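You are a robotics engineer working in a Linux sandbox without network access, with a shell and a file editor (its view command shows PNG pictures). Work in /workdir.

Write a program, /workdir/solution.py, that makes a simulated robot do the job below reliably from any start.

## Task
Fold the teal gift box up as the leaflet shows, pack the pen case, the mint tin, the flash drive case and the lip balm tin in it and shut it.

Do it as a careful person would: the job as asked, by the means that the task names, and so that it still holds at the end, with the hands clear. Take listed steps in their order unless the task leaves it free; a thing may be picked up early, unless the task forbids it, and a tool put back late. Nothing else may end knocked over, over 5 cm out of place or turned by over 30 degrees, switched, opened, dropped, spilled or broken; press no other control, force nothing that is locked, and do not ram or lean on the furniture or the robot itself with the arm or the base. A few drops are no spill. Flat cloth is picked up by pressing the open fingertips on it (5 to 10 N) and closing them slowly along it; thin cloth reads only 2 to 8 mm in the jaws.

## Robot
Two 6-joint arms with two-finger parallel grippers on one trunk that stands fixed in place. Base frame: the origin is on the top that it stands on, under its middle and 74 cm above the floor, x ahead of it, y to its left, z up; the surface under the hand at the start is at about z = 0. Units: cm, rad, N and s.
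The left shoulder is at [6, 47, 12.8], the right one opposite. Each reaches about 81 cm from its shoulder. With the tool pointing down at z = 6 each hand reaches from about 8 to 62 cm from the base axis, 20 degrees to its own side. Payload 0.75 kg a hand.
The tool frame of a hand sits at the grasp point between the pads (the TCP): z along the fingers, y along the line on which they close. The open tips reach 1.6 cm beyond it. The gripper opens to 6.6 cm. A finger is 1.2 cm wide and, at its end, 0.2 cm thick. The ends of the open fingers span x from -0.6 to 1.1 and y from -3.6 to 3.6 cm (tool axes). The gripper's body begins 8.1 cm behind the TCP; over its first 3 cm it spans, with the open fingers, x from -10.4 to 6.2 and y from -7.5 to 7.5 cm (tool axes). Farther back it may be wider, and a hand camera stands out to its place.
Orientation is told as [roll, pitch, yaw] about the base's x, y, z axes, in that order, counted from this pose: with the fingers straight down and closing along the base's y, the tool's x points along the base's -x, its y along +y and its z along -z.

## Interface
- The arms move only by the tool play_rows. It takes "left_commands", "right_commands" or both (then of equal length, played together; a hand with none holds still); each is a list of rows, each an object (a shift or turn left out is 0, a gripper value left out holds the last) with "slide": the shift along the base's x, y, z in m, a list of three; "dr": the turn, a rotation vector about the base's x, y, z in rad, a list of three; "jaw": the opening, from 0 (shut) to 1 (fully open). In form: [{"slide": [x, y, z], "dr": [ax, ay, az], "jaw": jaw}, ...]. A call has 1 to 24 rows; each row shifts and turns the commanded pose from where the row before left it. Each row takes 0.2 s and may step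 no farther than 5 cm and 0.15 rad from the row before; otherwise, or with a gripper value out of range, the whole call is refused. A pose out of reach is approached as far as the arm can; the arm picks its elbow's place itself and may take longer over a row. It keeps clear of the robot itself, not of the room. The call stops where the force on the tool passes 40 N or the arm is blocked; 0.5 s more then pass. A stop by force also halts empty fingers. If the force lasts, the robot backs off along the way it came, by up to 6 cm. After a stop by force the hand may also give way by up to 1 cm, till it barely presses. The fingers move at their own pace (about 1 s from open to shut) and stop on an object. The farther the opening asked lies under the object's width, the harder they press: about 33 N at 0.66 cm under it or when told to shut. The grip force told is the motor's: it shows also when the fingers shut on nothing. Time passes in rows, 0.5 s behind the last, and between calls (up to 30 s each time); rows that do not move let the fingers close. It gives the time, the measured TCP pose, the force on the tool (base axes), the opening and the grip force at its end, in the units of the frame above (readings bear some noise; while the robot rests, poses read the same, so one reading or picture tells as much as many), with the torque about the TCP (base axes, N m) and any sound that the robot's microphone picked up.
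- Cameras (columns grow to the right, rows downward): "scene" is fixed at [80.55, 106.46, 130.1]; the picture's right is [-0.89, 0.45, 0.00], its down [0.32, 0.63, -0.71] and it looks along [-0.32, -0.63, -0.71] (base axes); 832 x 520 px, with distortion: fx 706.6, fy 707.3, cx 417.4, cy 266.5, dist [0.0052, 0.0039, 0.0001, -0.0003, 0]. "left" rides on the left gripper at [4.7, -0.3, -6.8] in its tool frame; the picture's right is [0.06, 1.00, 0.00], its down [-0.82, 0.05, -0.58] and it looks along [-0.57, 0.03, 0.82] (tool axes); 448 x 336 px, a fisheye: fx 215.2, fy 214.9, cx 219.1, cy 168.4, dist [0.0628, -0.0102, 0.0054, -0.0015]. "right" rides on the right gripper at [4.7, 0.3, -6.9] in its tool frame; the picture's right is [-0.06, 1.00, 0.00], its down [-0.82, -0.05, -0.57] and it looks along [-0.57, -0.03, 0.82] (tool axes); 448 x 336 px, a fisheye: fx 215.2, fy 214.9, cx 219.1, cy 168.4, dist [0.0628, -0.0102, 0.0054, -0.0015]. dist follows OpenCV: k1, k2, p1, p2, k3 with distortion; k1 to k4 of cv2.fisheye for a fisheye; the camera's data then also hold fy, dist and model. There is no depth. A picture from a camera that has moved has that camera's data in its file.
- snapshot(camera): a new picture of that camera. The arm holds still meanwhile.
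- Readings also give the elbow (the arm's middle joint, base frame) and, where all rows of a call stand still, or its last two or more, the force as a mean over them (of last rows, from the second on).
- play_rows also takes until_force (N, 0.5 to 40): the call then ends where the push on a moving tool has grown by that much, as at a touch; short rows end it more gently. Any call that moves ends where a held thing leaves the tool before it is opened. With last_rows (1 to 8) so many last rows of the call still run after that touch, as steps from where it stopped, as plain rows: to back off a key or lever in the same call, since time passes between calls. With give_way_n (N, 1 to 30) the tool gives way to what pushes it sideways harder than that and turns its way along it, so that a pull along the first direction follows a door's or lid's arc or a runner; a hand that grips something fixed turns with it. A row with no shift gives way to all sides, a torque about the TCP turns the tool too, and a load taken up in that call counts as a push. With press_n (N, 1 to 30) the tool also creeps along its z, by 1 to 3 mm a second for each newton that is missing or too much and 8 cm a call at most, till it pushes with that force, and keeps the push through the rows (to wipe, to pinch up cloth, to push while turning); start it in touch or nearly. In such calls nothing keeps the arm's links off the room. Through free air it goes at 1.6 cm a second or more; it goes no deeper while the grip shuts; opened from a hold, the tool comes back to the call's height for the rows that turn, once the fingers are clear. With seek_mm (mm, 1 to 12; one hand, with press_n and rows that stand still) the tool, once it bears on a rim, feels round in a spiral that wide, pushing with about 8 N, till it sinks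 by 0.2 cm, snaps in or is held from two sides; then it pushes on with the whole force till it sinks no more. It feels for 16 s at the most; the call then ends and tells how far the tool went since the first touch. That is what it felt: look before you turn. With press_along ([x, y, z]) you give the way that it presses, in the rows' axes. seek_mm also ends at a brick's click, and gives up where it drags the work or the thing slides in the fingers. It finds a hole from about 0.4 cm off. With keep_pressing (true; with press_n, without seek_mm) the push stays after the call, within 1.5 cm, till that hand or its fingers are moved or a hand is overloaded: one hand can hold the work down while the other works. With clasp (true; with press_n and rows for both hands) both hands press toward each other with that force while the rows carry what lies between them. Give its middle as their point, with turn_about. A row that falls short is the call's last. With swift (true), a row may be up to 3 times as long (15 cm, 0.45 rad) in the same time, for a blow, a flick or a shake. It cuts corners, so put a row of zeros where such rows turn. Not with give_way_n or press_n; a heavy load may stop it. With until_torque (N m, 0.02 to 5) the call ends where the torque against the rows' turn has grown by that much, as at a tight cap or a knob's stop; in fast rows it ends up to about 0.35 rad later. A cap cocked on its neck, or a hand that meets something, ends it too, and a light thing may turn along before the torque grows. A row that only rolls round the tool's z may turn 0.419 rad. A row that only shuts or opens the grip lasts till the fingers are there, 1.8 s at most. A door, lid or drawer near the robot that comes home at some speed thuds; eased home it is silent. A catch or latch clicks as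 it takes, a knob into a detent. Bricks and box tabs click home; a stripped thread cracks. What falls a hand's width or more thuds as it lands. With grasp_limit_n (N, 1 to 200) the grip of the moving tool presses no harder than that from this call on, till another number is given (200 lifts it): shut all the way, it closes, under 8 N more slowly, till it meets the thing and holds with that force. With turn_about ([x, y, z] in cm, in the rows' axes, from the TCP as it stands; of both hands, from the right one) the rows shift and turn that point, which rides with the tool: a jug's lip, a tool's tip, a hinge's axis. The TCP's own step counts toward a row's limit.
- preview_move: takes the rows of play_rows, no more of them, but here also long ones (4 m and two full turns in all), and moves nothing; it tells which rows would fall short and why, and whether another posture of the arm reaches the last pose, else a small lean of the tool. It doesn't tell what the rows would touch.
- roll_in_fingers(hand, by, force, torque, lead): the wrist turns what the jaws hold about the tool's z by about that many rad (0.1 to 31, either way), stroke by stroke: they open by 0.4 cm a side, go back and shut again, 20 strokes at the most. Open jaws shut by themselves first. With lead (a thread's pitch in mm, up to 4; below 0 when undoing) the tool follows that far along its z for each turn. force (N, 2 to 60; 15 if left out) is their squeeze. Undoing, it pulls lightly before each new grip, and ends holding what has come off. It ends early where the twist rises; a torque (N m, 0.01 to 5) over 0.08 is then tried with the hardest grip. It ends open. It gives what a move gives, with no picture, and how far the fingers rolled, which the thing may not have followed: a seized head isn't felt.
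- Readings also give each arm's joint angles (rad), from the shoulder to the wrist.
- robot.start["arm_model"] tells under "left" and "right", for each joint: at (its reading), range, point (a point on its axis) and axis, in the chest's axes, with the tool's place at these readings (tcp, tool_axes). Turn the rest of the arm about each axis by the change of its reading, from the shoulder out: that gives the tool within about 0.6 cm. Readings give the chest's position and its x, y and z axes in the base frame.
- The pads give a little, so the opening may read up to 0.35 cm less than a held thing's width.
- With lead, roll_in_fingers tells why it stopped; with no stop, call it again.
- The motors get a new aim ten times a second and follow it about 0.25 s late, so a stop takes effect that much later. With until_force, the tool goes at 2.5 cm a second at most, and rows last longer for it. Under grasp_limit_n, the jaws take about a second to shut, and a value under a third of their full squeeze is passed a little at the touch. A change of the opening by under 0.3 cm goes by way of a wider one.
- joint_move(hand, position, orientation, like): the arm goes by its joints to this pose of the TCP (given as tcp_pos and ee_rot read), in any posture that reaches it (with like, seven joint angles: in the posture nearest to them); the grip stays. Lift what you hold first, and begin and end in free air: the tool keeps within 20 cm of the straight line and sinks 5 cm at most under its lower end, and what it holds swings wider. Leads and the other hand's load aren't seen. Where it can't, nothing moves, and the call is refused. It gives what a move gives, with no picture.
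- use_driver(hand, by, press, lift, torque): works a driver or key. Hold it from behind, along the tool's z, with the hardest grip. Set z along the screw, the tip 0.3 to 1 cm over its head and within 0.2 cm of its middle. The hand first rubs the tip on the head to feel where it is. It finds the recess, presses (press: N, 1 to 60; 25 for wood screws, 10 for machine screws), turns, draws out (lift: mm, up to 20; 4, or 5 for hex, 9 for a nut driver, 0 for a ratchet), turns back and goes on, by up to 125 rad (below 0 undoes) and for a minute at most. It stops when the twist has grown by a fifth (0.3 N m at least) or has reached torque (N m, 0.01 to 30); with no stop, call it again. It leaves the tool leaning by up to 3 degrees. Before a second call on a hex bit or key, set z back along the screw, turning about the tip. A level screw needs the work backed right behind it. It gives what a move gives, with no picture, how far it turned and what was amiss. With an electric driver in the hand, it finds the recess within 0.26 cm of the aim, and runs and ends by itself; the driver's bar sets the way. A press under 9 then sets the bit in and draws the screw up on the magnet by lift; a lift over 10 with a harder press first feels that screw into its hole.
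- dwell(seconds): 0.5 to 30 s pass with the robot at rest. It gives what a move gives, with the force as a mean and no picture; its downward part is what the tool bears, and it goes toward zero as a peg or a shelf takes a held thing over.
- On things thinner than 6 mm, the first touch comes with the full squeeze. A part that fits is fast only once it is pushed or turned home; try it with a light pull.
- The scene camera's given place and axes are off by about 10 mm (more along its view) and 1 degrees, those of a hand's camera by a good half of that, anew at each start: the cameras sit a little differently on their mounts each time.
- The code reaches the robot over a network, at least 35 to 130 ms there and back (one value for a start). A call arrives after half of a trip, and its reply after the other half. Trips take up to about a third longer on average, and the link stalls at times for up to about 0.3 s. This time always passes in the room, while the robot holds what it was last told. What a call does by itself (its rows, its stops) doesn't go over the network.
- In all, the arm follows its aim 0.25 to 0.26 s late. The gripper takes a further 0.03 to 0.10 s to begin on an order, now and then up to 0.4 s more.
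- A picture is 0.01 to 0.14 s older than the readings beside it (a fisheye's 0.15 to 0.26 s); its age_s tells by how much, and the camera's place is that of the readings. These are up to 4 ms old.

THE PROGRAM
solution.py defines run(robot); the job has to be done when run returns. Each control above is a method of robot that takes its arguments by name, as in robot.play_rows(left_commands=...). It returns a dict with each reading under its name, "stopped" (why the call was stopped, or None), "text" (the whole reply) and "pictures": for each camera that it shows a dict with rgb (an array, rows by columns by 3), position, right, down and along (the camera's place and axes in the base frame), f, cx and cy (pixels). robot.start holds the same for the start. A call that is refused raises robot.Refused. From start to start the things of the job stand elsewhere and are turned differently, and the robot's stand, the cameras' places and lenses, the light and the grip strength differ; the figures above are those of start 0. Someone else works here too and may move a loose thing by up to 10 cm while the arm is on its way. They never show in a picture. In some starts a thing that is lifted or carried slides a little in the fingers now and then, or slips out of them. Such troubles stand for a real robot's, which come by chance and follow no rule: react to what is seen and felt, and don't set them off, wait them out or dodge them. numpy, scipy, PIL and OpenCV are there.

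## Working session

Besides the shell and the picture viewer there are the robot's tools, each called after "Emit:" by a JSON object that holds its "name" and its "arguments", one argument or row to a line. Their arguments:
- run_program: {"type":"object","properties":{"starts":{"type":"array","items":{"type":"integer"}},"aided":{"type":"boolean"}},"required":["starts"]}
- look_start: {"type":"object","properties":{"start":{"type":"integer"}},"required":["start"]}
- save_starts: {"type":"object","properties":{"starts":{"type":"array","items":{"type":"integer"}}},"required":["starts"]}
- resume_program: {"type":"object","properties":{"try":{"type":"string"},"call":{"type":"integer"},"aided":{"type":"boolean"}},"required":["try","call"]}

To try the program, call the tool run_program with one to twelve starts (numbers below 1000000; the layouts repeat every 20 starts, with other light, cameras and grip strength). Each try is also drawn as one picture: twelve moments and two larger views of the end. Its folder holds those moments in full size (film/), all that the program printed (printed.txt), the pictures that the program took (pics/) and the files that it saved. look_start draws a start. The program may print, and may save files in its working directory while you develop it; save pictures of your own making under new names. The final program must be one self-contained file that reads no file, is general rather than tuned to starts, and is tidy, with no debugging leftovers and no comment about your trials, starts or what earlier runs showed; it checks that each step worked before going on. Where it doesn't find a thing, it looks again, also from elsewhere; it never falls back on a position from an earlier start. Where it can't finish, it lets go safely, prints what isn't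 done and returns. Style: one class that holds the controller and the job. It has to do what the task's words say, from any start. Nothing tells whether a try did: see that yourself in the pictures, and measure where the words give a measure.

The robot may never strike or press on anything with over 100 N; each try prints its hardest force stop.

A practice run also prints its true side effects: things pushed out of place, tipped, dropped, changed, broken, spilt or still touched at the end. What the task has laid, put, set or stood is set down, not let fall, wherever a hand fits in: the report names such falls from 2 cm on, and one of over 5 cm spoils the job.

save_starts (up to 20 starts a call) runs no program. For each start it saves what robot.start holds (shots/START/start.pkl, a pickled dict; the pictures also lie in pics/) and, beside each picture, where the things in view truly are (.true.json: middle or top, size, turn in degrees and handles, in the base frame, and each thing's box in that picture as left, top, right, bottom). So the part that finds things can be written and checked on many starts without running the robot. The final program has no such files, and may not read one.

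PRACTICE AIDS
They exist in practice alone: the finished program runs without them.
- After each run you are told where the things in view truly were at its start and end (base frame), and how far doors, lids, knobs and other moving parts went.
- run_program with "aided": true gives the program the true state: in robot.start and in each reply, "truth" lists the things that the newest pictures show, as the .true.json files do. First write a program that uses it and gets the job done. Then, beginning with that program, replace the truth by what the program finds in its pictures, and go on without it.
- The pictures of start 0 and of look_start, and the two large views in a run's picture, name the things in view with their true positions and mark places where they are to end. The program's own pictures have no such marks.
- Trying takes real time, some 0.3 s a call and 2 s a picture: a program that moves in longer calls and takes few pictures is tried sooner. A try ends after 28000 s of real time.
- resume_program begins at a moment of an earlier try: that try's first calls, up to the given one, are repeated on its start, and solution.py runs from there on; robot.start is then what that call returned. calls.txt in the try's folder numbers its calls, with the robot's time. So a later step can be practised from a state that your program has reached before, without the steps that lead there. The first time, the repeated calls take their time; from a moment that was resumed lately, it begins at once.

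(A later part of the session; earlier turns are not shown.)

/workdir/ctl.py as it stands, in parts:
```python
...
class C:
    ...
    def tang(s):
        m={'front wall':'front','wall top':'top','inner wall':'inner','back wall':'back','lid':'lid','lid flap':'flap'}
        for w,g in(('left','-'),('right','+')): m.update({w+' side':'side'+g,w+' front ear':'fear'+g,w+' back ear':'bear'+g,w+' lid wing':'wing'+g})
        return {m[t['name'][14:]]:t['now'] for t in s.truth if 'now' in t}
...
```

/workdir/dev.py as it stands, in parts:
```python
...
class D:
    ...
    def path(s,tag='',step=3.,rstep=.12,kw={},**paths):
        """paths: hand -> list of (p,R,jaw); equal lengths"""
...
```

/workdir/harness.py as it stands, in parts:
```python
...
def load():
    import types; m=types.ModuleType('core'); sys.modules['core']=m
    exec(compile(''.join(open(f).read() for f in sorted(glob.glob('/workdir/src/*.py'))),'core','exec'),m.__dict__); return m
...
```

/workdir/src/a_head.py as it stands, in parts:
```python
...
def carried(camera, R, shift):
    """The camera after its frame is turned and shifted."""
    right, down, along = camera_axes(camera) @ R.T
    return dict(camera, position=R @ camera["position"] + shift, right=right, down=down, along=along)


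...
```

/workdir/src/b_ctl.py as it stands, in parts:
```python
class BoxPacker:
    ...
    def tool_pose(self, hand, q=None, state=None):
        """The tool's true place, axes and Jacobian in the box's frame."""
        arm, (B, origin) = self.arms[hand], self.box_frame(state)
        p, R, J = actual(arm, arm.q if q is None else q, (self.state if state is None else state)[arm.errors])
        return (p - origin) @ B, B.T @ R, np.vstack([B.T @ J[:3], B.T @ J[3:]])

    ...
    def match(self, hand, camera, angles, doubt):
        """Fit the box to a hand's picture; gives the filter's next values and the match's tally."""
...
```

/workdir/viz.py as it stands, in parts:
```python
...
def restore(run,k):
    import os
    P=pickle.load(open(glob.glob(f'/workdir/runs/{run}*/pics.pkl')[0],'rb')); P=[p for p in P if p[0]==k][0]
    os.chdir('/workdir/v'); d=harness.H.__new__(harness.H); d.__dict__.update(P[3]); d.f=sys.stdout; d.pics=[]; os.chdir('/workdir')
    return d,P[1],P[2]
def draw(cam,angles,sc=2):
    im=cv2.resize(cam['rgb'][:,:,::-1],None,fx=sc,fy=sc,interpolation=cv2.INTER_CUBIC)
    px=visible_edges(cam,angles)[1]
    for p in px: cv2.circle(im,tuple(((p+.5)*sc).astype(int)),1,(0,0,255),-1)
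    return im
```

```bash
cd /workdir; cat src/c_job.py; cat src/d_job.py; cat harness.py; cat L; cat off.py; cat viz.py
```

```text
    # ------------------------------------------------------------ card

    def spot(self, name, at, angles=None, behind=0.0):
        """Where a point of the flat blank is with some hinges at other angles, or so far off its outer face."""
        R, shift = panel_frames({**self.angles, **(angles or {})})[name]
        return R @ [*at, CARD / 2 - behind] + shift

    def slope(self, name):
        """How steeply a panel stands."""
        return sum(self.angles[n] for n in NAMES if carried_by(name, n))

    def rec(self, hand, *t):
        arm = self.arms[hand]
        self.note(*t, (self.tip(hand) - self.tip(hand, q=arm.goal)).round(1), (arm.force @ self.box_frame()[0]).round(), arm.opening, self.changes())

    def pin(self, hand, at, R, force=20):
        """Hold the box down with the open fingertips."""
        self.fly(hand, (*at, 1.5), R, JAW)
        self.touch(hand, at, R, 0, CARD + 0.5 * abs(R[2, 0]))
        self.play({hand: [(self.arms[hand].goal, -k * force * Z, None) for k in (0.5, 1)]})

    def stance(self, hand, name, places):
        """The place on a flat panel's hinge, and the way to hold the hand there, for folding it up."""
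        axis = PANELS[name][2]
        out = np.array([-axis[1], axis[0], 0.0])
        toward = np.degrees(np.arctan2(out[1], out[0]))

        def poses(option):
            hinge = self.spot(PANELS[name][0], option[0])
            axes = [leaning(toward, tilt, *option[1:]) for tilt in (8, 8, -10, -30, -48)]
            tips = hinge + np.array([3 * out + 8 * Z] + 4 * [1.5 * Z])
            return [(tip - R @ TIP, R) for tip, R in zip(tips, axes)]

        place, spin, aside = self.choose(hand, [
            (abs(aside) / 30 + 0.1 * k, (place, spin, aside))
            for k, place in enumerate(places) for spin in (0, 180) for aside in (0, -12, 12, -24, 24)], poses)
        return SimpleNamespace(
            out=out, outer=1 if spin else -1, corner=abs(np.sin(np.radians(aside))) / 2,
            axes=lambda tilt: leaning(toward, tilt, spin, aside),
            hinge=lambda: self.spot(PANELS[name][0], place) * [1, 1, 0])

    def lever(self, hand, name, st, span, inset, rim, last=-48):
        """Lift a panel: one fingertip presses at its hinge, the other's pad tilts its far end up.

        The pad bears at a span from the hinge; on its way down it passes a rim (out, up).
        """
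        arm, slope, gap = self.arms[hand], self.slope(name), min(JAW, span + inset + 0.7)
        first = np.degrees(CARD / gap) + 0.4
        at = st.hinge() + (CARD + st.corner) * Z - inset * st.out
        wide = max(0.0, rim[0] + 0.5 + inset - gap) * st.out
        self.trace(hand, [at + wide + (rim[1] + k) * Z for k in (1.5, -1) if rim[1] + k > 1],
                   st.axes(first), -st.outer, jaw=gap)
        self.touch(hand, at[:2], st.axes(first), -st.outer, at[2])
        self.play({hand: [(arm.goal, -9 * Z, None)]})
        self.rec(hand, 'P')
        self.grip(hand, 0, 7.5)
        self.rec(hand, 'G')
        pivot = TIP - st.outer * min(arm.opening, span) / 2 * Y

        def pose(tilt, shift, push=None):
            return at + shift - st.axes(tilt) @ pivot, st.axes(tilt), push

        if arm.opening > span - 1.2:
            tilts = np.r_[first, first, np.linspace(first, last, 13)]
            self.play({hand: self.line(hand, [pose(t, 0, -18 * Z) for t in tilts], jaw=0)}, grasp_limit_n=14)
            self.rec(hand, 'R')
        if arm.opening > span - 1.8:
            self.wait(8)
            self.expect(name, 0.55 * (slope - last), 8)
        tilt = -np.degrees(np.arcsin(st.outer * self.tool_pose(hand)[1][2, 1]))
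        away = [pose(tilt, 0.5 * Z + 0.3 * st.out), pose(tilt, 1.5 * Z + 0.5 * st.out), pose(tilt / 2, 4 * Z)]
        self.play({hand: self.line(hand, away, jaw=arm.opening + 1)}, grasp_limit_n=200)

    def crease(self, hand, name, st, width, last, hold, first=8):
        """Grip a raised panel and bend it well over, so that it springs back to about upright."""
        arm, R, slope = self.arms[hand], st.axes(first), self.slope(name)
        edge = width * np.cos(np.radians(slope)) + 0.5
        gap = edge + 0.3
        low = st.hinge() + (edge - gap / 2) * st.out + (0.2 + st.corner + gap / 2 * np.sin(np.radians(first))) * Z
        self.trace(hand, [low + k * Z for k in (width, 2, 0.8, 0)], R, jaw=gap, step=1, trim=False)
        axis = np.cross(Z, st.out)
        down = R[:, 2] - (R[:, 2] @ axis) * axis
        for k in range(6):
            # The panel lifts the hand as the jaws straighten it; the hand follows it over the hinge.
            height = self.tip(hand)[2] + (k == 0)
            over = st.hinge() + (CARD / 2 + st.corner) * Z + down * (height - st.corner - CARD / 2) / down[2]
            self.hold_here(hand)
            self.play({hand: self.line(hand, [(over - R @ TIP, R, -6 * Z)], 0.6, 0)}, grasp_limit_n=200)
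            if k and arm.force[2] < 13:
                break
        hinge, (p, axes, _) = self.tip(hand) - down * (self.tip(hand)[2] - CARD / 2) / down[2], self.tool_pose(hand)

        def pose(tilt, push=None):
            return hinge - st.axes(tilt) @ axes.T @ (hinge - p), st.axes(tilt), push

        self.play({hand: self.line(hand, [pose(t, -8 * Z) for t in np.linspace(first, last, 10)])})
        self.rec(hand, 'crease')
        held, rest = self.holds_card(hand), 0.57 * (90 - last)
        if held:
            self.wait(hold)
        self.play({hand: self.line(hand, [pose(t) for t in np.linspace(last, 90 - rest, 4)])}, False)
        self.let_go(hand)
        self.expect(name, rest if held else slope, 4 if held else 15)
        return held

    def holds_card(self, hand):
        return 0.1 < self.arms[hand].opening < 0.6

    def let_go(self, hand):
        """Open a little and draw the fingers out along the tool."""
        self.grip(hand, self.arms[hand].opening + 2)
        self.trace(hand, self.tip(hand) - 4.5 * self.tool_pose(hand)[1][:, 2])

    def fold_up(self, hand, name, places, width, inset=0.45, last=-41, hold=15):
        """Fold a flat panel up with one hand."""
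        st = self.stance(hand, name, places)
        for attempt in range(8):
            height = 2.5 + width * np.sin(np.radians(self.slope(name)))
            self.fly(hand, st.hinge() + width / 2 * st.out + height * Z, st.axes(4), 6, 5 if attempt else 9)
            self.look(hand, *[name] * (attempt > 0), slip=2)
            if self.slope(name) < 18:
                rim = width * heading(self.slope(name))[:2]
                self.lever(hand, name, st, rim[0], inset, rim)
            elif self.crease(hand, name, st, width, last, hold):
                return st
        raise Trouble("could not fold the " + name)

    def astride(self, name, at, way, angles=None, above=0.0):
        """The tool's pose with the fingers either side of a panel, or drawn back from it."""
        toward = 180 if name == "flap" else 90 * np.sign(at[1])
        R = panel_frames({**self.angles, **(angles or {})})[name][0] @ leaning(toward, 90, *way)
        return self.spot(name, at, angles) - R @ (TIP + above * Z), R

    def clasp(self, hand, name, at, way, slip):
        """Grip a standing panel from above."""
        p, R = self.astride(name, at, way, above=5.5)
        self.fly(hand, p + R @ TIP, R, 3.5, 9)
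        self.look(hand, slip=slip)
        self.play({hand: self.line(hand, [(*self.astride(name, at, way, above=a), None) for a in (3.5, 1, 0)], 1.2)})
        self.grip(hand, 0)
        self.rec(hand, 'clasp', name)
        if not self.holds_card(hand):
            raise Trouble(f"the {hand} hand missed the {name}")

    def hold_side(self, hand, name):
        at = (0, 11.6 if "+" in name else -11.6)
        way = self.choose(hand, [(abs(aside) / 40, (spin, aside)) for spin in (0, 180) for aside in (0, -15, 15)],
                          lambda way: [self.astride(name, at, way, above=a) for a in (6, 0)])
        self.clasp(hand, name, at, way, slip=1.5)

    def press_over(self, hand, name, last=160):
        """Push a raised side wall nearly flat, so that it springs back to upright."""
        sign = 1 if "+" in name else -1

        def poses(way, angles, behind=CARD / 2):
            R = leaning(90 * sign, *way)
            finger = TIP + (1 if way[1] else -1) * 2.5 * Y
            return [(self.spot(name, (0, 13.1 * sign), {name: a}, behind) - R @ finger, R) for a in angles]

        way = self.choose(
            hand, [(abs(aside) / 40 + abs(tilt - 30) / 40, (tilt, spin, aside))
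                   for tilt in (20, 30) for spin in (0, 180) for aside in (0, -15, 15)],
            lambda way: poses(way, (60, 110, last)))
        p, R = poses(way, [self.angles[name] - 8], 1.0)[0]
        self.fly(hand, p + R @ TIP + 3 * Z, R, 5, 9)
        self.look(hand)
        arc = poses(way, [self.angles[name] - 8], 1.0) + poses(way, np.linspace(self.angles[name], last - 24, 8))
        self.play({hand: self.line(hand, [(*pose, None) for pose in arc], 1.0)}, False)
        for pose in poses(way, last - np.array([16, 10, 5, 0])):
            if np.linalg.norm(self.arms[hand].force) < 28:
                self.play({hand: self.line(hand, [(*pose, -5 * Z)])}, False)
            self.wait(2.5)
            self.rec(hand, 'over')
        self.play({hand: self.line(hand, [(*pose, None) for pose in poses(way, np.linspace(last, 80, 7))], 1.0)}, False)
        self.trace(hand, self.tip(hand) + 4 * Z)
        self.rec(hand, 'rest')
        self.expect(name, 90, 2)
        for end in ("front", "back"):
            self.expect(f"{end} ear{name[-1]}", -12, 8)

    def fold_ear(self, hand, name, top=158):
        """Grip an ear and turn it well over about its hinge."""
        hinge = PANELS[name][1][0]
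        at, rest = (hinge + 3.7 * np.sign(hinge), 12.6 if "+" in name else -12.6), 0.57 * top
        way = self.choose(
            hand, [(abs(aside) / 40, (spin, aside)) for spin in (0, 180) for aside in (0, -12, 12, -24, 24)],
            lambda way: [self.astride(name, at, way, above=6)]
            + [self.astride(name, at, way, {name: a}) for a in np.linspace(self.angles[name], top, 5)])
        self.clasp(hand, name, at, way, slip=0.5)
        arc = np.linspace(self.angles[name], top, 14)
        self.play({hand: self.line(hand, [(*self.astride(name, at, way, {name: a}), None) for a in arc])}, False)
        self.rec(hand, 'ear')
        held = self.holds_card(hand)
        self.wait(5)
        self.play({hand: self.line(hand, [(*self.astride(name, at, way, {name: a}), None) for a in np.linspace(top, rest, 6)])}, False)
        self.let_go(hand)
        self.rec(hand, 'rest')
        self.expect(name, rest, 5)
        if not held:
            raise Trouble(f"the {name} slipped from the fingers")

    def wall(self, r, v, stages, behind=0.0, count=4):
        """Places of a point on the inner wall as the front wall, its top and the inner wall go through stages."""
        stages = np.array(stages, float)
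        between = np.arange(count * (len(stages) - 1) + 1) / count
        steps = zip(*(np.interp(between, np.arange(len(stages)), k) for k in stages.T))
        return [self.spot("inner", (12.5 + r, v), dict(zip(("front", "top", "inner"), a)), behind) for a in steps]

    # ------------------------------------------------------------ the job

    def find_blank(self):
        for hand in self.arms:
            self.park(hand)
        camera = self.call("snapshot", camera="scene")["pictures"]["scene"]
        score, self.state[:3] = search_box(camera, self.angles, np.array([22, 0, 0]), (30, 180))
        if self.box_frame()[0][1, 1] < 0:
            self.near, self.far = self.far, self.near
        N, F = self.near, self.far
        self.play({N: self.flight(N, (0, -13, 14), leaning(-90, 15), JAW), F: self.flight(F, (0, 13, 14), leaning(90, 25, 180), JAW)})
        self.look(N); self.look(F)
        self.play({N: self.flight(N, (3, -11, 7), leaning(-90, 15, 70), JAW, 8), F: self.flight(F, (2, 14, 7), leaning(90, 25, 240), JAW, 8)})
        self.look(N); self.look(F)

    def sides(self):
        self.park(self.far)
        for name, v in (("side-", -9.65), ("side+", 9.65)):
            self.fold_up(self.near, name, [(u, v) for u in (0, 3, -3)], 4.7)

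    def ears(self, hand, side, holder, held):
        self.hold_side(holder, "side" + held)
        self.press_over(hand, "side" + side)
        for end in ("back", "front"):
            self.fold_ear(hand, f"{end} ear{side}")
        self.let_go(holder)

    def ears_far(self):
        self.ears(self.far, "+", self.near, "-")

    def ears_near(self):
        self.ears(self.near, "-", self.far, "+")

    def inner(self):
        self.park(self.far)
        self.fold_up(self.near, "inner", [(12.5, 0), (12.5, -1.5)], 4.45, 0.2)

    def front(self):
        N = self.near
        st = self.stance(N, 'front', [(7.15, 0)])
        for k in range(4):
            rim = self.spot('inner', (16.95, 0))[[0, 2]] - [7.15, 0]
            self.fly(N, st.hinge() + 3.3 * X + (rim[1] + 2) * Z, st.axes(4), JAW, 9)
            self.look(N, *['front'] * (k > 0), slip=2)
            if self.angles['front'] > 20:
                return
            self.lever(N, 'front', st, self.spot('top', (12.5, 0))[0] - 7, 0.2, self.spot('inner', (16.95, 0))[[0, 2]] - [7.15, 0])
        raise Trouble('could not lift the front wall')

    def slide(self, place):
        """Draw the box over the table to a place in the base frame."""
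        N = self.near
        R = leaning(-90, 8, -90)
        self.pin(N, (0, 0), R, force=10)
        B, origin = self.box_frame()
        shift = (np.array([*place, 0]) - origin) @ B
        self.trace(N, self.tip(N) + shift, R, push=-10 * Z, step=1.0)
        self.state[:2] = place
        self.trace(N, self.tip(N) + 8 * Z, R)
        self.look(N, slip=2)

    def move(self):
        self.slide((max(30, self.state[0] + 3), -16))

    def spanning(self, hand, st, stages, push=None):
        """Rows that put the two fingertips at (outer, inner) places, stage by stage."""
        arm, plan = self.arms[hand], []
        start = arm.goal, arm.push
        for outer, inner in stages:
            gap = outer - inner
            jaw, R = np.linalg.norm(gap), st.axes(-np.degrees(np.arctan2(gap[2], gap @ st.out)))
            plan += self.line(hand, [((outer + inner) / 2 - R @ TIP, R, push)], 0.6, jaw)
            arm.goal, arm.push = plan[-1][:2]
        arm.goal, arm.push = start
        return plan

    def roll(self):
        N, F = self.near, self.far
        self.fly(N, (15, -10, 11), leaning(0, 15, 0))
        self.fly(F, (-3, 3, 10), leaning(125, 31, -90), JAW); self.look(F)
        self.pin(F, (-3, 0.5), leaning(125, 31, -90))

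        def pose(tip, tilt, way):
            R = leaning(0, tilt, *way)
            return tip - R @ (TIP + (1 if way[0] else -1) * JAW / 2 * Y), R

        def front(angle):
            return self.spot("front", (10.9, 0), {"front": angle}, 0.2)

        way = self.choose(N, [(abs(aside) / 40, (spin, aside)) for spin in (0, 180) for aside in (0, -12, 12, -24, 24)],
                          lambda way: [pose(np.array([13, 0, z]), 42, way) for z in (8, 1.4)]
                          + [pose(front(90) - z * Z, tilt, way) for tilt, z in ((42, 0), (20, 0), (0, 2))])
        st = SimpleNamespace(out=X, axes=lambda tilt: leaning(0, tilt, *way))
        p, R = pose(np.array([14, 0, 7]), 42, way)
        self.fly(N, p + R @ TIP, R, JAW)
        self.look(N)
        rec = lambda t: (self.shot(N), self.rec(N, t, self.reading[N + '_finger_force']))
        knee = self.spot("top", (12.5, 0))
        tips = [knee + (1.2, 0, 1), knee + (1.0, 0, -1)] + [front(a) for a in np.linspace(self.angles["front"] + 5, 92, 7)]
        self.play({N: self.line(N, [(*pose(tip, 42, way), None) for tip in tips], 0.8)}, False)
        rec('up')
        for top, inner, tilt in ((0, 62, 42), (3, 85, 30), (6, 105, 16), (9, 122, 6), (14, 136, 0), (40, 126, 0), (75, 102, 0)):
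            tip = self.spot("inner", (16.1, 0), {"front": 90, "top": top, "inner": inner}, 0.15)
            outer = np.array([7.25, 0, tip[2] - (7.25 - tip[0]) * np.tan(np.radians(tilt))])
            self.play({N: self.spanning(N, st, [(outer, tip)], (-3, 0, -8 * (inner > 70)))}, False, grasp_limit_n=200)
            self.rec(N, top, inner)
        self.grip(N, 0)
        self.hold_here(N)
        self.play({N: [(self.arms[N].goal, -6 * Z, None)]})
        rec('shut')
        for n, a in (("front", 90), ("top", 58), ("inner", 122)):
            self.expect(n, a, 3)
        self.trace(F, self.tip(F) + 8 * Z)
        at = np.array([6.6, 6.0, 0])
        way = self.choose(F, [(tilt / 100 + abs(aside) / 60, (90, tilt, spin, aside)) for tilt in (20, 30, 40) for spin in (0, 180) for aside in (0, -12, 12)],
                          lambda way: [(at + z * Z - leaning(*way) @ TIP, leaning(*way)) for z in (9, 5)])
        R = leaning(*way)
        self.fly(F, at + 7.5 * Z, R, 5, 8)
        self.look(F, slip=1)
        self.grip(N, 0.9, 8)
        self.trace(F, [at + 6.2 * Z, at + 5.8 * Z, at + 5.5 * Z], R, trim=False, step=0.5, jaw=0)
        for f in (10, 20, 28, 33):
            self.trace(F, at + 5.3 * Z, R, push=-f * Z, trim=False); self.wait(2); self.rec(F, 'press', f, self.tip(F).round(2))
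        self.wait(3); self.rec(F, 'a'); rec('N'); self.shot(F)
        self.trace(F, at + (0, 2, 9), R)
        self.hold_here(N); self.grip(N, 2.6); self.wait(1); rec('open')
        if self.tang['top'] < 70: raise Trouble('no click')
        self.trace(N, self.tip(N) + 7 * Z)
        for n in ('front', 'top', 'inner', 'side+', 'side-', 'front ear+', 'front ear-'):
            self.expect(n, 90, 2)
        self.rec(N, 'rolled')

    def flatten(self, hand, name, st, width, last=166):
        """Press a raised panel down onto its parent, so that it springs back no farther than upright."""
        arm, slope, r = self.arms[hand], self.slope(name), width - 0.9
        self.look(hand, slip=2)
        inner = st.hinge() - (width + 0.6) * st.out + (CARD + st.corner) * Z

        def outer(angle, behind=CARD / 2):
            c, s, _ = heading(angle)
            return st.hinge() + (r * c + behind * s) * st.out + (CARD / 2 + st.corner + r * s - behind * c) * Z

        R = st.axes(-20)
        self.trace(hand, inner + 4.5 * Z, R, -st.outer, jaw=JAW)
        self.touch(hand, inner[:2], R, -st.outer, inner[2])
        inner[2] = self.tip(hand, -st.outer)[2]
        self.play({hand: [(arm.goal, -14 * Z, None)]})
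        for a in (80, 102, 122, 138, 152, last):
            self.play({hand: self.spanning(hand, st, [(outer(a), inner)], -16 * Z)})
            self.rec(hand, 'flat', a)
        self.wait(8)
        self.play({hand: self.spanning(hand, st, [(outer(a), inner) for a in (138, 102, 70)], -8 * Z)})
        self.trace(hand, self.tip(hand) + 5 * Z)
        self.rec(hand, 'rest')
        self.expect(name, 0.58 * last, 5)

    def lid_panel(self, name, places, width):
        st = self.fold_up(self.near, name, places, width, hold=0.5)
        self.flatten(self.near, name, st, width)

    def move2(self):
        self.park(self.far)
        self.slide((35, -16))

    def wing_near(self):
        self.lid_panel("wing-", [(u, -9.25) for u in (-19.7, -18)], 3.65)

    def wing_far(self):
        self.lid_panel("wing+", [(u, 9.25) for u in (-19.7, -18)], 3.65)

    def flap(self):
        self.lid_panel("flap", [(-25.2, v) for v in (0, -2)], 3.8)

    def raise_lid(self):
        N, F = self.near, self.far
        self.fly(N, (-22, -6, 12), leaning(-90, 10))
        way = self.choose(F, [(tilt / 100, (toward, tilt, spin)) for toward in (90, 120) for tilt in (20, 32, 42) for spin in (-90, 90)],
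                          lambda way: [(np.array([1, 2, z]) - leaning(*way) @ TIP, leaning(*way)) for z in (9, 0.5)])
        self.fly(F, (1, 2, 9), leaning(*way), JAW); self.look(F, slip=2)
        self.pin(F, (1, 2), leaning(*way), 15)
        at, flap = (-26.6, 0), self.angles["flap"]

        def arc(angles):
            return [{"back": a, "flap": flap - max(0, a - 45) * 0.6} for a in angles]

        way = self.choose(N, [(abs(aside) / 60, (spin, aside)) for spin in (0, 180) for aside in (0, -15, 15, -30, 30)],
                          lambda way: [self.astride("flap", at, way, above=6)] + [self.astride("flap", at, way, a) for a in arc(np.linspace(0, 86, 5))])
        self.clasp(N, "flap", at, way, slip=0.5)
        self.play({N: self.line(N, [(*self.astride("flap", at, way, a), None) for a in arc(np.linspace(0, 86, 16))])}, False)
        self.rec(N, 'up'); self.shot('scene')
        self.wait(5)
        self.play({N: self.line(N, [(*self.astride("flap", at, way, a), None) for a in arc(np.linspace(86, 50, 7))])}, False)
        self.let_go(N)
        self.rec(N, 'rest')
        self.expect("back", 49, 6); self.expect("lid", 0, 4); self.expect("flap", flap - 5, 8)
        self.trace(F, self.tip(F) + 10 * Z)
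        self.look(F)

    def shut(self):
        N, F = self.near, self.far
        at = np.array([2, 8.6, 4.4])
        way = self.choose(F, [(abs(tilt - 42) / 20 + (spin > 0) / 2, (90, tilt, spin)) for tilt in (35, 42) for spin in (-90, 90)],
                          lambda way: [(at + z * Z - leaning(*way) @ TIP, leaning(*way)) for z in (5, 0)])
        R = leaning(*way)
        self.fly(F, at + 4 * Z, R, JAW); self.look(F, slip=1)
        self.trace(F, [at + z * Z for z in (2, 1.4, 1.0, 0.7)], R, step=0.5, trim=False)
        self.trace(F, at + 0.5 * Z, R, push=-15 * Z)
        self.rec(F, 'pin', self.tip(F))

        def poses(way, stages, behind=CARD / 2):
            out = []
            for back, lid in stages:
                R = leaning(180, 25 - lid / 5, *way)
                out.append((self.spot("lid", (-23.2, 1.5), {"back": back, "lid": lid}, behind + 0.3) - R @ TIP, R))
            return out

        way = self.choose(N, [(abs(aside) / 40, (spin, aside)) for spin in (-90, 90) for aside in (0, -12, 12)],
                          lambda way: poses(way, [(45, 0), (70, 0), (90, 5), (90, 45), (90, 88)]))
        p, R = poses(way, [(self.angles["back"], 0)], 2.5)[0]
        self.fly(N, p + R @ TIP - X, R, 5, 21)
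        self.look(N)
        go = lambda stages, push=None: (self.play({N: self.line(N, [(*q, push) for q in poses(way, stages)], 1.2)}, False), self.rec(N, stages[-1]))
        go([(b, 3) for b in np.linspace(self.angles["back"], 90, 7)])
        go([(90, a) for a in (10, 20, 30, 40)]); self.shot(F)
        self.trace(F, self.tip(F) + (0, 5, 4)); self.rec(F, 'off')
        for a in (50, 60, 68, 74, 80, 85, 89):
            go([(90, a)], -3 * Z)
            if a in (60, 74, 85): self.shot(F)
        go([(90, 92)], -14 * Z); self.wait(10); self.rec(N, 'held'); self.shot(F)
        self.trace(N, self.tip(N) + 8 * Z, step=0.6); self.rec(N, 'off'); self.wait(10); self.rec(N, 'later')

    STEPS = 'find_blank sides ears_far ears_near inner front move roll move2 wing_near wing_far flap raise_lid shut'.split()
import sys,pickle,copy,glob,numpy as np,cv2
np.set_printoptions(precision=2,suppress=True,linewidth=200)
def load():
    import types; m=types.ModuleType('core'); sys.modules['core']=m
    exec(compile(''.join(open(f).read() for f in sorted(glob.glob('/workdir/src/*.py'))),'core','exec'),m.__dict__); return m
core=load()
TN={'front wall':'front','wall top':'top','inner wall':'inner','back wall':'back','lid':'lid','lid flap':'flap'}
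for w,g in(('left','-'),('right','+')): TN.update({w+' side':'side'+g,w+' front ear':'front ear'+g,w+' back ear':'back ear'+g,w+' lid wing':'wing'+g})
sh=lambda n:n.replace('front ear','fe').replace('back ear','be').replace('side','s').replace('wing','w')
class H(core.BoxPacker):
    def __init__(s,robot,frm=None):
        s.f=open('log.txt','w'); s.n=0; s.tang={}; s.tbox=None; s.pics=[]; s.states={}; s.last={}; s.titems={}
        if frm:
            st=pickle.load(open(glob.glob(f'/workdir/runs/{frm[0]}*/states.pkl')[0],'rb'))[frm[1]]
            s.__dict__.update(st); s.robot=robot
        else: super().__init__(robot); s.truth(robot.start)
    def note(s,*a): print(s.n,*a,file=s.f,flush=True)
    def truth(s,r):
        for t in r.get('truth') or []:
            if t['name']=='teal gift box': s.tbox=(*t['centre'],t['yaw'],t['tilt'])
            elif 'now' in t: s.tang[TN[t['name'][14:]]]=t['now']
            else: s.titems[t['name']]=t
    def changes(s):
        o=[f'{sh(k)}={v:.0f}' for k,v in s.tang.items() if abs(v-s.last.get(k,0))>.9]
        s.last.update({k:v for k,v in s.tang.items() if abs(v-s.last.get(k,0))>.9})
        if s.tbox and np.abs(np.array(s.tbox)-s.last.get('box',0)).max()>.15: o.append('box%s'%list(s.tbox)); s.last['box']=np.array(s.tbox)
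        return ' '.join(o)
    def call(s,control,**k):
        s.n+=1; r=super().call(control,**k); s.truth(r)
        ex=[l[:170] for l in r['text'].split('\n') if l and not l.startswith(('left_','right_','clock','chest','left joints','right joints','stops so far'))] if control!='snapshot' else []
        if ex: s.note('  TXT',ex)
        if control=='dwell' and k['seconds']>.6: s.note('wait',s.changes())
        if control=='snapshot':
            for c,p in r['pictures'].items(): cv2.imwrite(f'p{s.n:03d}{c[0]}.png',p['rgb'][:,:,::-1])
        return r
    def passes(s,*a):
        s.n+=1; return super().passes(*a)
    def play(s,plans,*a,**k):
        super().play(plans,*a,**k); o=[]
        for h in plans:
            A=s.arms[h]; e=s.tip(h)-s.tip(h,q=A.goal)
            o.append(f"{h[0]} e{e.round(1)} F{A.force.round().astype(int)}" if abs(e).max()>.35 or abs(A.force).max()>12 else '')
        c=s.changes()
        if c or any(o): s.note(sys._getframe(2).f_code.co_name,*o,c)
    def best_match(s,h,cam,check):
        s.pics.append((s.n,h,cam,s.snapshot(),)); t0=s.tip(h); f=super().best_match(h,cam,check); old=s.state; s.state=f.state; d=s.tip(h)-t0; s.state=old
        s.note('look',h[0],'' if f.good else 'BAD','%d/%d'%f.tally,'d',d,' '.join(f'{sh(n)}={f.angles[n]:.0f}~{f.doubt[n]:.0f}({s.tang.get(n,np.nan):.0f})' for n in f.angles if s.doubt[n]>2 and (f.doubt[n]<s.doubt[n] or abs(f.angles[n]-s.tang.get(n,0))>9)),[sh(n) for n in f.astray] or '')
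        return f
    def snapshot(s):
        d={k:v for k,v in s.__dict__.items() if k not in('f','robot','pics','states')}
        d['reading']={k:v for k,v in s.reading.items() if k not in('pictures','truth')}
        return copy.deepcopy(d)
    def shot(s,c): s.call('snapshot',camera=c)
def go(robot,frm=None,steps=None,shots=True):
    d=H(robot,frm)
    if steps is None: steps=d.STEPS[d.STEPS.index(frm[1]) if frm else 0:]
    try:
        for st in steps:
            d.states[st]=d.snapshot(); d.note('=====',st,d.reading['clock']); getattr(d,st)()
        d.states['end']=d.snapshot(); d.note('===== end',d.reading['clock'])
    except core.Trouble as e: d.note('TROUBLE',e)
    finally:
        pickle.dump(d.states,open('states.pkl','wb')); pickle.dump(d.pics,open('pics.pkl','wb'))
    for c in('left','right','scene') if shots else (): d.shot(c)
#!/bin/bash
# show the log of the n newest runs, from step S on; V=1 also shows the per-move lines
cd /workdir; for d in $(ls -d runs/* | tail -${1:-1}); do echo "## $d"; awk -v s="===== $S" 'index($0,s){p=1} p||/TROUBLE|TXT|BAD/' $d/log.txt | grep -v " touch . e" | grep -v "wait $" | { if [ -z "$V" ]; then grep -v "^[0-9]* [a-z_]* [lr] e\["; else cat; fi; } | cut -c1-${W:-150}; grep -A30 Traceback $d/printed.txt | tail -8; done; date
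import sys,pickle,glob,numpy as np
import harness
from core import *
class R_: start=None
def load(run,step):
    import os; os.chdir('/workdir/v'); d=harness.H(R_(),(run,step)); os.chdir('/workdir'); return d
from off import *
def restore(run,k):
    import os
    P=pickle.load(open(glob.glob(f'/workdir/runs/{run}*/pics.pkl')[0],'rb')); P=[p for p in P if p[0]==k][0]
    os.chdir('/workdir/v'); d=harness.H.__new__(harness.H); d.__dict__.update(P[3]); d.f=sys.stdout; d.pics=[]; os.chdir('/workdir')
    return d,P[1],P[2]
def draw(cam,angles,sc=2):
    im=cv2.resize(cam['rgb'][:,:,::-1],None,fx=sc,fy=sc,interpolation=cv2.INTER_CUBIC)
    px=visible_edges(cam,angles)[1]
    for p in px: cv2.circle(im,tuple(((p+.5)*sc).astype(int)),1,(0,0,255),-1)
    return im
```

```bash
cd /workdir; S=roll W=230 ./L; cat > v/chk.py <<'E'
import sys; sys.path.insert(0,'/workdir')
from viz import *
ims=[]
import pickle,glob
P=pickle.load(open(glob.glob('/workdir/runs/052_start0*/pics.pkl')[0],'rb'))
print([(p[0],p[1]) for p in P])
E
python v/chk.py
```

```text
## runs/052_start0
456 look l BAD 126/214 d [-0.1   0.94  0.01] back=18~4(22) lid=-4~4(9) w+=92~2(95) ['be-', 'fe+', 's-', 'be+', 's+']
456 look l BAD 120/213 d [ 0.24 -0.13  0.01] back=17~4(22) lid=-4~4(9) w+=92~2(95) ['be-', 'fe+', 's-', 'be+', 's+']
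456 TROUBLE the left hand's camera does not show the box as expected
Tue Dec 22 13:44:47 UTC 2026
[(387, 'right'), (401, 'right'), (411, 'right'), (432, 'left'), (441, 'right'), (452, 'left'), (456, 'left'), (456, 'left')]
```

```bash
cd /workdir; cat runs/052_start0/log.txt | cut -c1-250; cat > v/chk.py <<'E'
import sys; sys.path.insert(0,'/workdir')
from viz import *
ims=[]
for k in (387,432,441,452):
    d,h,cam=restore('052_start0',k)
    print(k,{n:(round(d.angles[n]),round(d.doubt[n],1),round(d.tang.get(n,0))) for n in NAMES})
    ang={**d.angles,**d.tang}
    f=d.match(h,cam,ang,dict.fromkeys(NAMES,1.5)); print(f.tally,f.astray)
    old=d.tool_pose(h); d.state=f.state; new=d.tool_pose(h)
    T=new[1]@old[1].T
    ims.append(draw(carried(cam,T,new[0]-T@old[0]),f.angles))
cv2.imwrite('v/a.png',np.vstack([np.hstack(ims[:2]),np.hstack(ims[2:])]))
E
python v/chk.py
```

```text
383 ===== flap 720.0
384 choose 0.18 ((-25.2, -2), 180, 0)
387 look r  60/64 d [-0.06  0.92  0.03] w+=92~3(96) 
393 touch r e[0.  0.1 0.3] F[ 1 -2 14] 
393 touch right 0.02 [ 0.9 -1.7 13.6]
394 P [-0. -0. -0.] [-0. -2. 11.] 4.88 
395 G [ 0. -0. -0.] [-1. -1. 14.] 4.08 box[34.8, -14.5, 0.2, 89.0, 0]
396 fold_up r e[-0.1 -0.2 -0.1] F[-8 -8 23] flap=50 box[35.3, -14.4, 0.2, 90.0, 0]
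396 R [-0.1 -0.2 -0.1] [-7. -8. 23.] 3.59 
397 wait 
398 fold_up  flap=26
401 look r  69/73 d [-0.3   0.02  0.01] flap=26~3(26) w+=94~2(96) 
403 fold_up r e[0.3 0.1 0.8] F[ 2 -1  7] flap=78 box[35.8, -14.3, 0.2, 90.0, 0]
404 fold_up  flap=80 box[35.5, -14.7, 0.2, 89.0, 0]
405 fold_up  flap=130 box[35.6, -14.3, 0.2, 90.0, 0]
405 crease [ 0.2  0.  -0. ] [-1. -5. 10.] 0.16 
407 fold_up  flap=75
409 let_go  flap=69
411 look r  162/212 d [-0.39 -0.07  0.  ] flap=70~2(69) w-=95~2(95) ['be+']
414 touch  flap=68
415 touch  box[35.8, -14.3, 0.2, 90.0, 0]
417 touch right 0.02 [-1.3 -0.1  6.4]
418 lid_panel r e[ 0.  0. -0.] F[-4 -2 13] flap=70
419 lid_panel r e[ 0.   0.  -0.1] F[-6 -4 14] flap=88
419 flat 80 [ 0.   0.  -0.1] [-6. -4. 14.] 5.54 
420 lid_panel r e[-0.  -0.  -0.1] F[-7 -4 16] flap=105
420 flat 102 [-0.  -0.  -0.1] [-7. -4. 16.] 4.62 
421 lid_panel r e[-0.1 -0.1 -0.1] F[-9 -6 17] flap=121
421 flat 122 [-0.1 -0.1 -0.1] [-9. -6. 17.] 3.63 
422 lid_panel r e[-0.1 -0.1 -0. ] F[-9 -7 17] flap=134
422 flat 138 [-0.1 -0.1 -0. ] [-9. -7. 17.] 2.91 
423 lid_panel  flap=147
423 flat 152 [-0. -0. -0.] [-2.  3.  9.] 2.25 
424 lid_panel  flap=163
424 flat 166 [-0. -0.  0.] [-1.  5.  8.] 1.7 
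425 wait 
426 lid_panel r e[ 0.5  0.2 -0. ] F[4 6 2] flap=97 box[36.3, -14.2, 0.2, 90.0, 0]
427 rest [0.3 0.3 0. ] [-0.  1. -4.] 6.1 
427 ===== raise_lid 794.4
429 choose 0.2 (90, 32, -90)
430 raise_lid l e[-0.  -0.1  1.4] F[  7 -10   2] 
432 look l  189/228 d [-0.38  0.01  0.12] flap=98~4(97) ['be+', 'fe-', 'fe+']
433 pin l e[-0.  -0.1 -0.7] F[0 0 3] box[36.6, -14.1, 0.2, 89.0, 0]
435 touch  box[36.7, -14.3, 0.2, 89.0, 0]
436 touch left -0.02 [ 3.4 -3.3  6.7]
437 raise_lid l e[-0. -0. -0.] F[ 6 -9 21] 
438 choose -0.1 (0, 15)
441 look r  86/130 d [-1.24 -0.67  0.01] flap=100~3(97) ['w-']
443 clasp flap [-0.6  0.1 -0. ] [-6. -5. 16.] 0.22 flap=104
444 go r e[-1.   0.2 -0.4] F[-27 -15  -7] back=55 lid=24 flap=78 box[39.3, -12.9, 0.4, 94.0, 2]
444 up [-1.   0.2 -0.4] [-27. -16.  -7.] 0.22 
446 wait w+=94 box[39.5, -12.8, 0.4, 95.0, 2]
447 go r e[ 0.8  0.1 -0.3] F[ 9  2 -4] back=40 lid=12 flap=92 box[38.2, -13.3, 0.2, 91.0, 0]
449 let_go  back=22 lid=9
449 rest [0.1 0.3 0.1] [-6. -4. -1.] 2.22 
450 raise_lid l e[-0.1  0.1 -0.7] F[ 2 -3 -2] box[37.6, -13.1, 0.2, 91.0, 0]
452 look l  169/200 d [-0.46 -1.2   0.05] back=28~4(22) ['fe-', 'fe+']
452 ===== shut 835.8
453 choose 1.0 (90, 42, -90)
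456 look l BAD 126/214 d [-0.1   0.94  0.01] back=18~4(22) lid=-4~4(9) w+=92~2(95) ['be-', 'fe+', 's-', 'be+', 's+']
456 look l BAD 120/213 d [ 0.24 -0.13  0.01] back=17~4(22) lid=-4~4(9) w+=92~2(95) ['be-', 'fe+', 's-', 'be+', 's+']
456 TROUBLE the left hand's camera does not show the box as expected
387 {'base': (0, 0.2, 0), 'front': (87, np.float64(1.8), 90), 'top': (85, 2, 79), 'inner': (90, 2, 100), 'back': (0, 0.2, 0), 'lid': (0, 0.2, 0), 'flap': (0, 0.2, 0), 'side+': (88, 1.5, 89), 'front ear+': (90, 2, 90), 'back ear+': (90, 1.5, 90), 'wing+': (96, 5, 96), 'side-': (90, 1.5, 89), 'front ear-': (90, 2, 90), 'back ear-': (93, 1.5, 89), 'wing-': (91, np.float64(2.2), 95)}
(np.int64(64), np.int64(65)) set()
432 {'base': (0, 0.2, 0), 'front': (85, np.float64(1.8), 90), 'top': (84, 2, 79), 'inner': (90, 2, 100), 'back': (0, 0.2, 0), 'lid': (0, 0.2, 0), 'flap': (96, 5, 97), 'side+': (90, 1.5, 89), 'front ear+': (90, 2, 90), 'back ear+': (90, 1.5, 90), 'wing+': (92, np.float64(2.4), 96), 'side-': (90, 1.5, 89), 'front ear-': (90, 2, 90), 'back ear-': (93, 1.5, 89), 'wing-': (95, 1.5, 95)}
(np.int64(199), np.int64(250)) {'front ear+', 'front ear-'}
441 {'base': (0, 0.2, 0), 'front': (89, np.float64(1.8), 90), 'top': (84, 2, 79), 'inner': (90, 2, 100), 'back': (0, 0.2, 0), 'lid': (0, 0.2, 0), 'flap': (98, np.float64(3.7), 97), 'side+': (89, 1.5, 89), 'front ear+': (90, 2, 90), 'back ear+': (90, 1.5, 90), 'wing+': (92, np.float64(2.4), 96), 'side-': (89, 1.5, 89), 'front ear-': (90, 2, 90), 'back ear-': (93, 1.5, 89), 'wing-': (95, 1.5, 95)}
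(np.int64(83), np.int64(131)) {'flap', 'wing-'}
452 {'base': (0, 0.2, 0), 'front': (89, np.float64(1.8), 90), 'top': (84, 2, 79), 'inner': (90, 2, 100), 'back': (49, 6, 22), 'lid': (0, 4, 9), 'flap': (93, 8, 92), 'side+': (89, 1.5, 89), 'front ear+': (90, 2, 90), 'back ear+': (90, 1.5, 90), 'wing+': (92, np.float64(2.4), 95), 'side-': (89, 1.5, 89), 'front ear-': (90, 2, 90), 'back ear-': (93, 1.5, 89), 'wing-': (95, 1.5, 95)}
(np.int64(173), np.int64(219)) {'front ear+', 'front ear-'}
```

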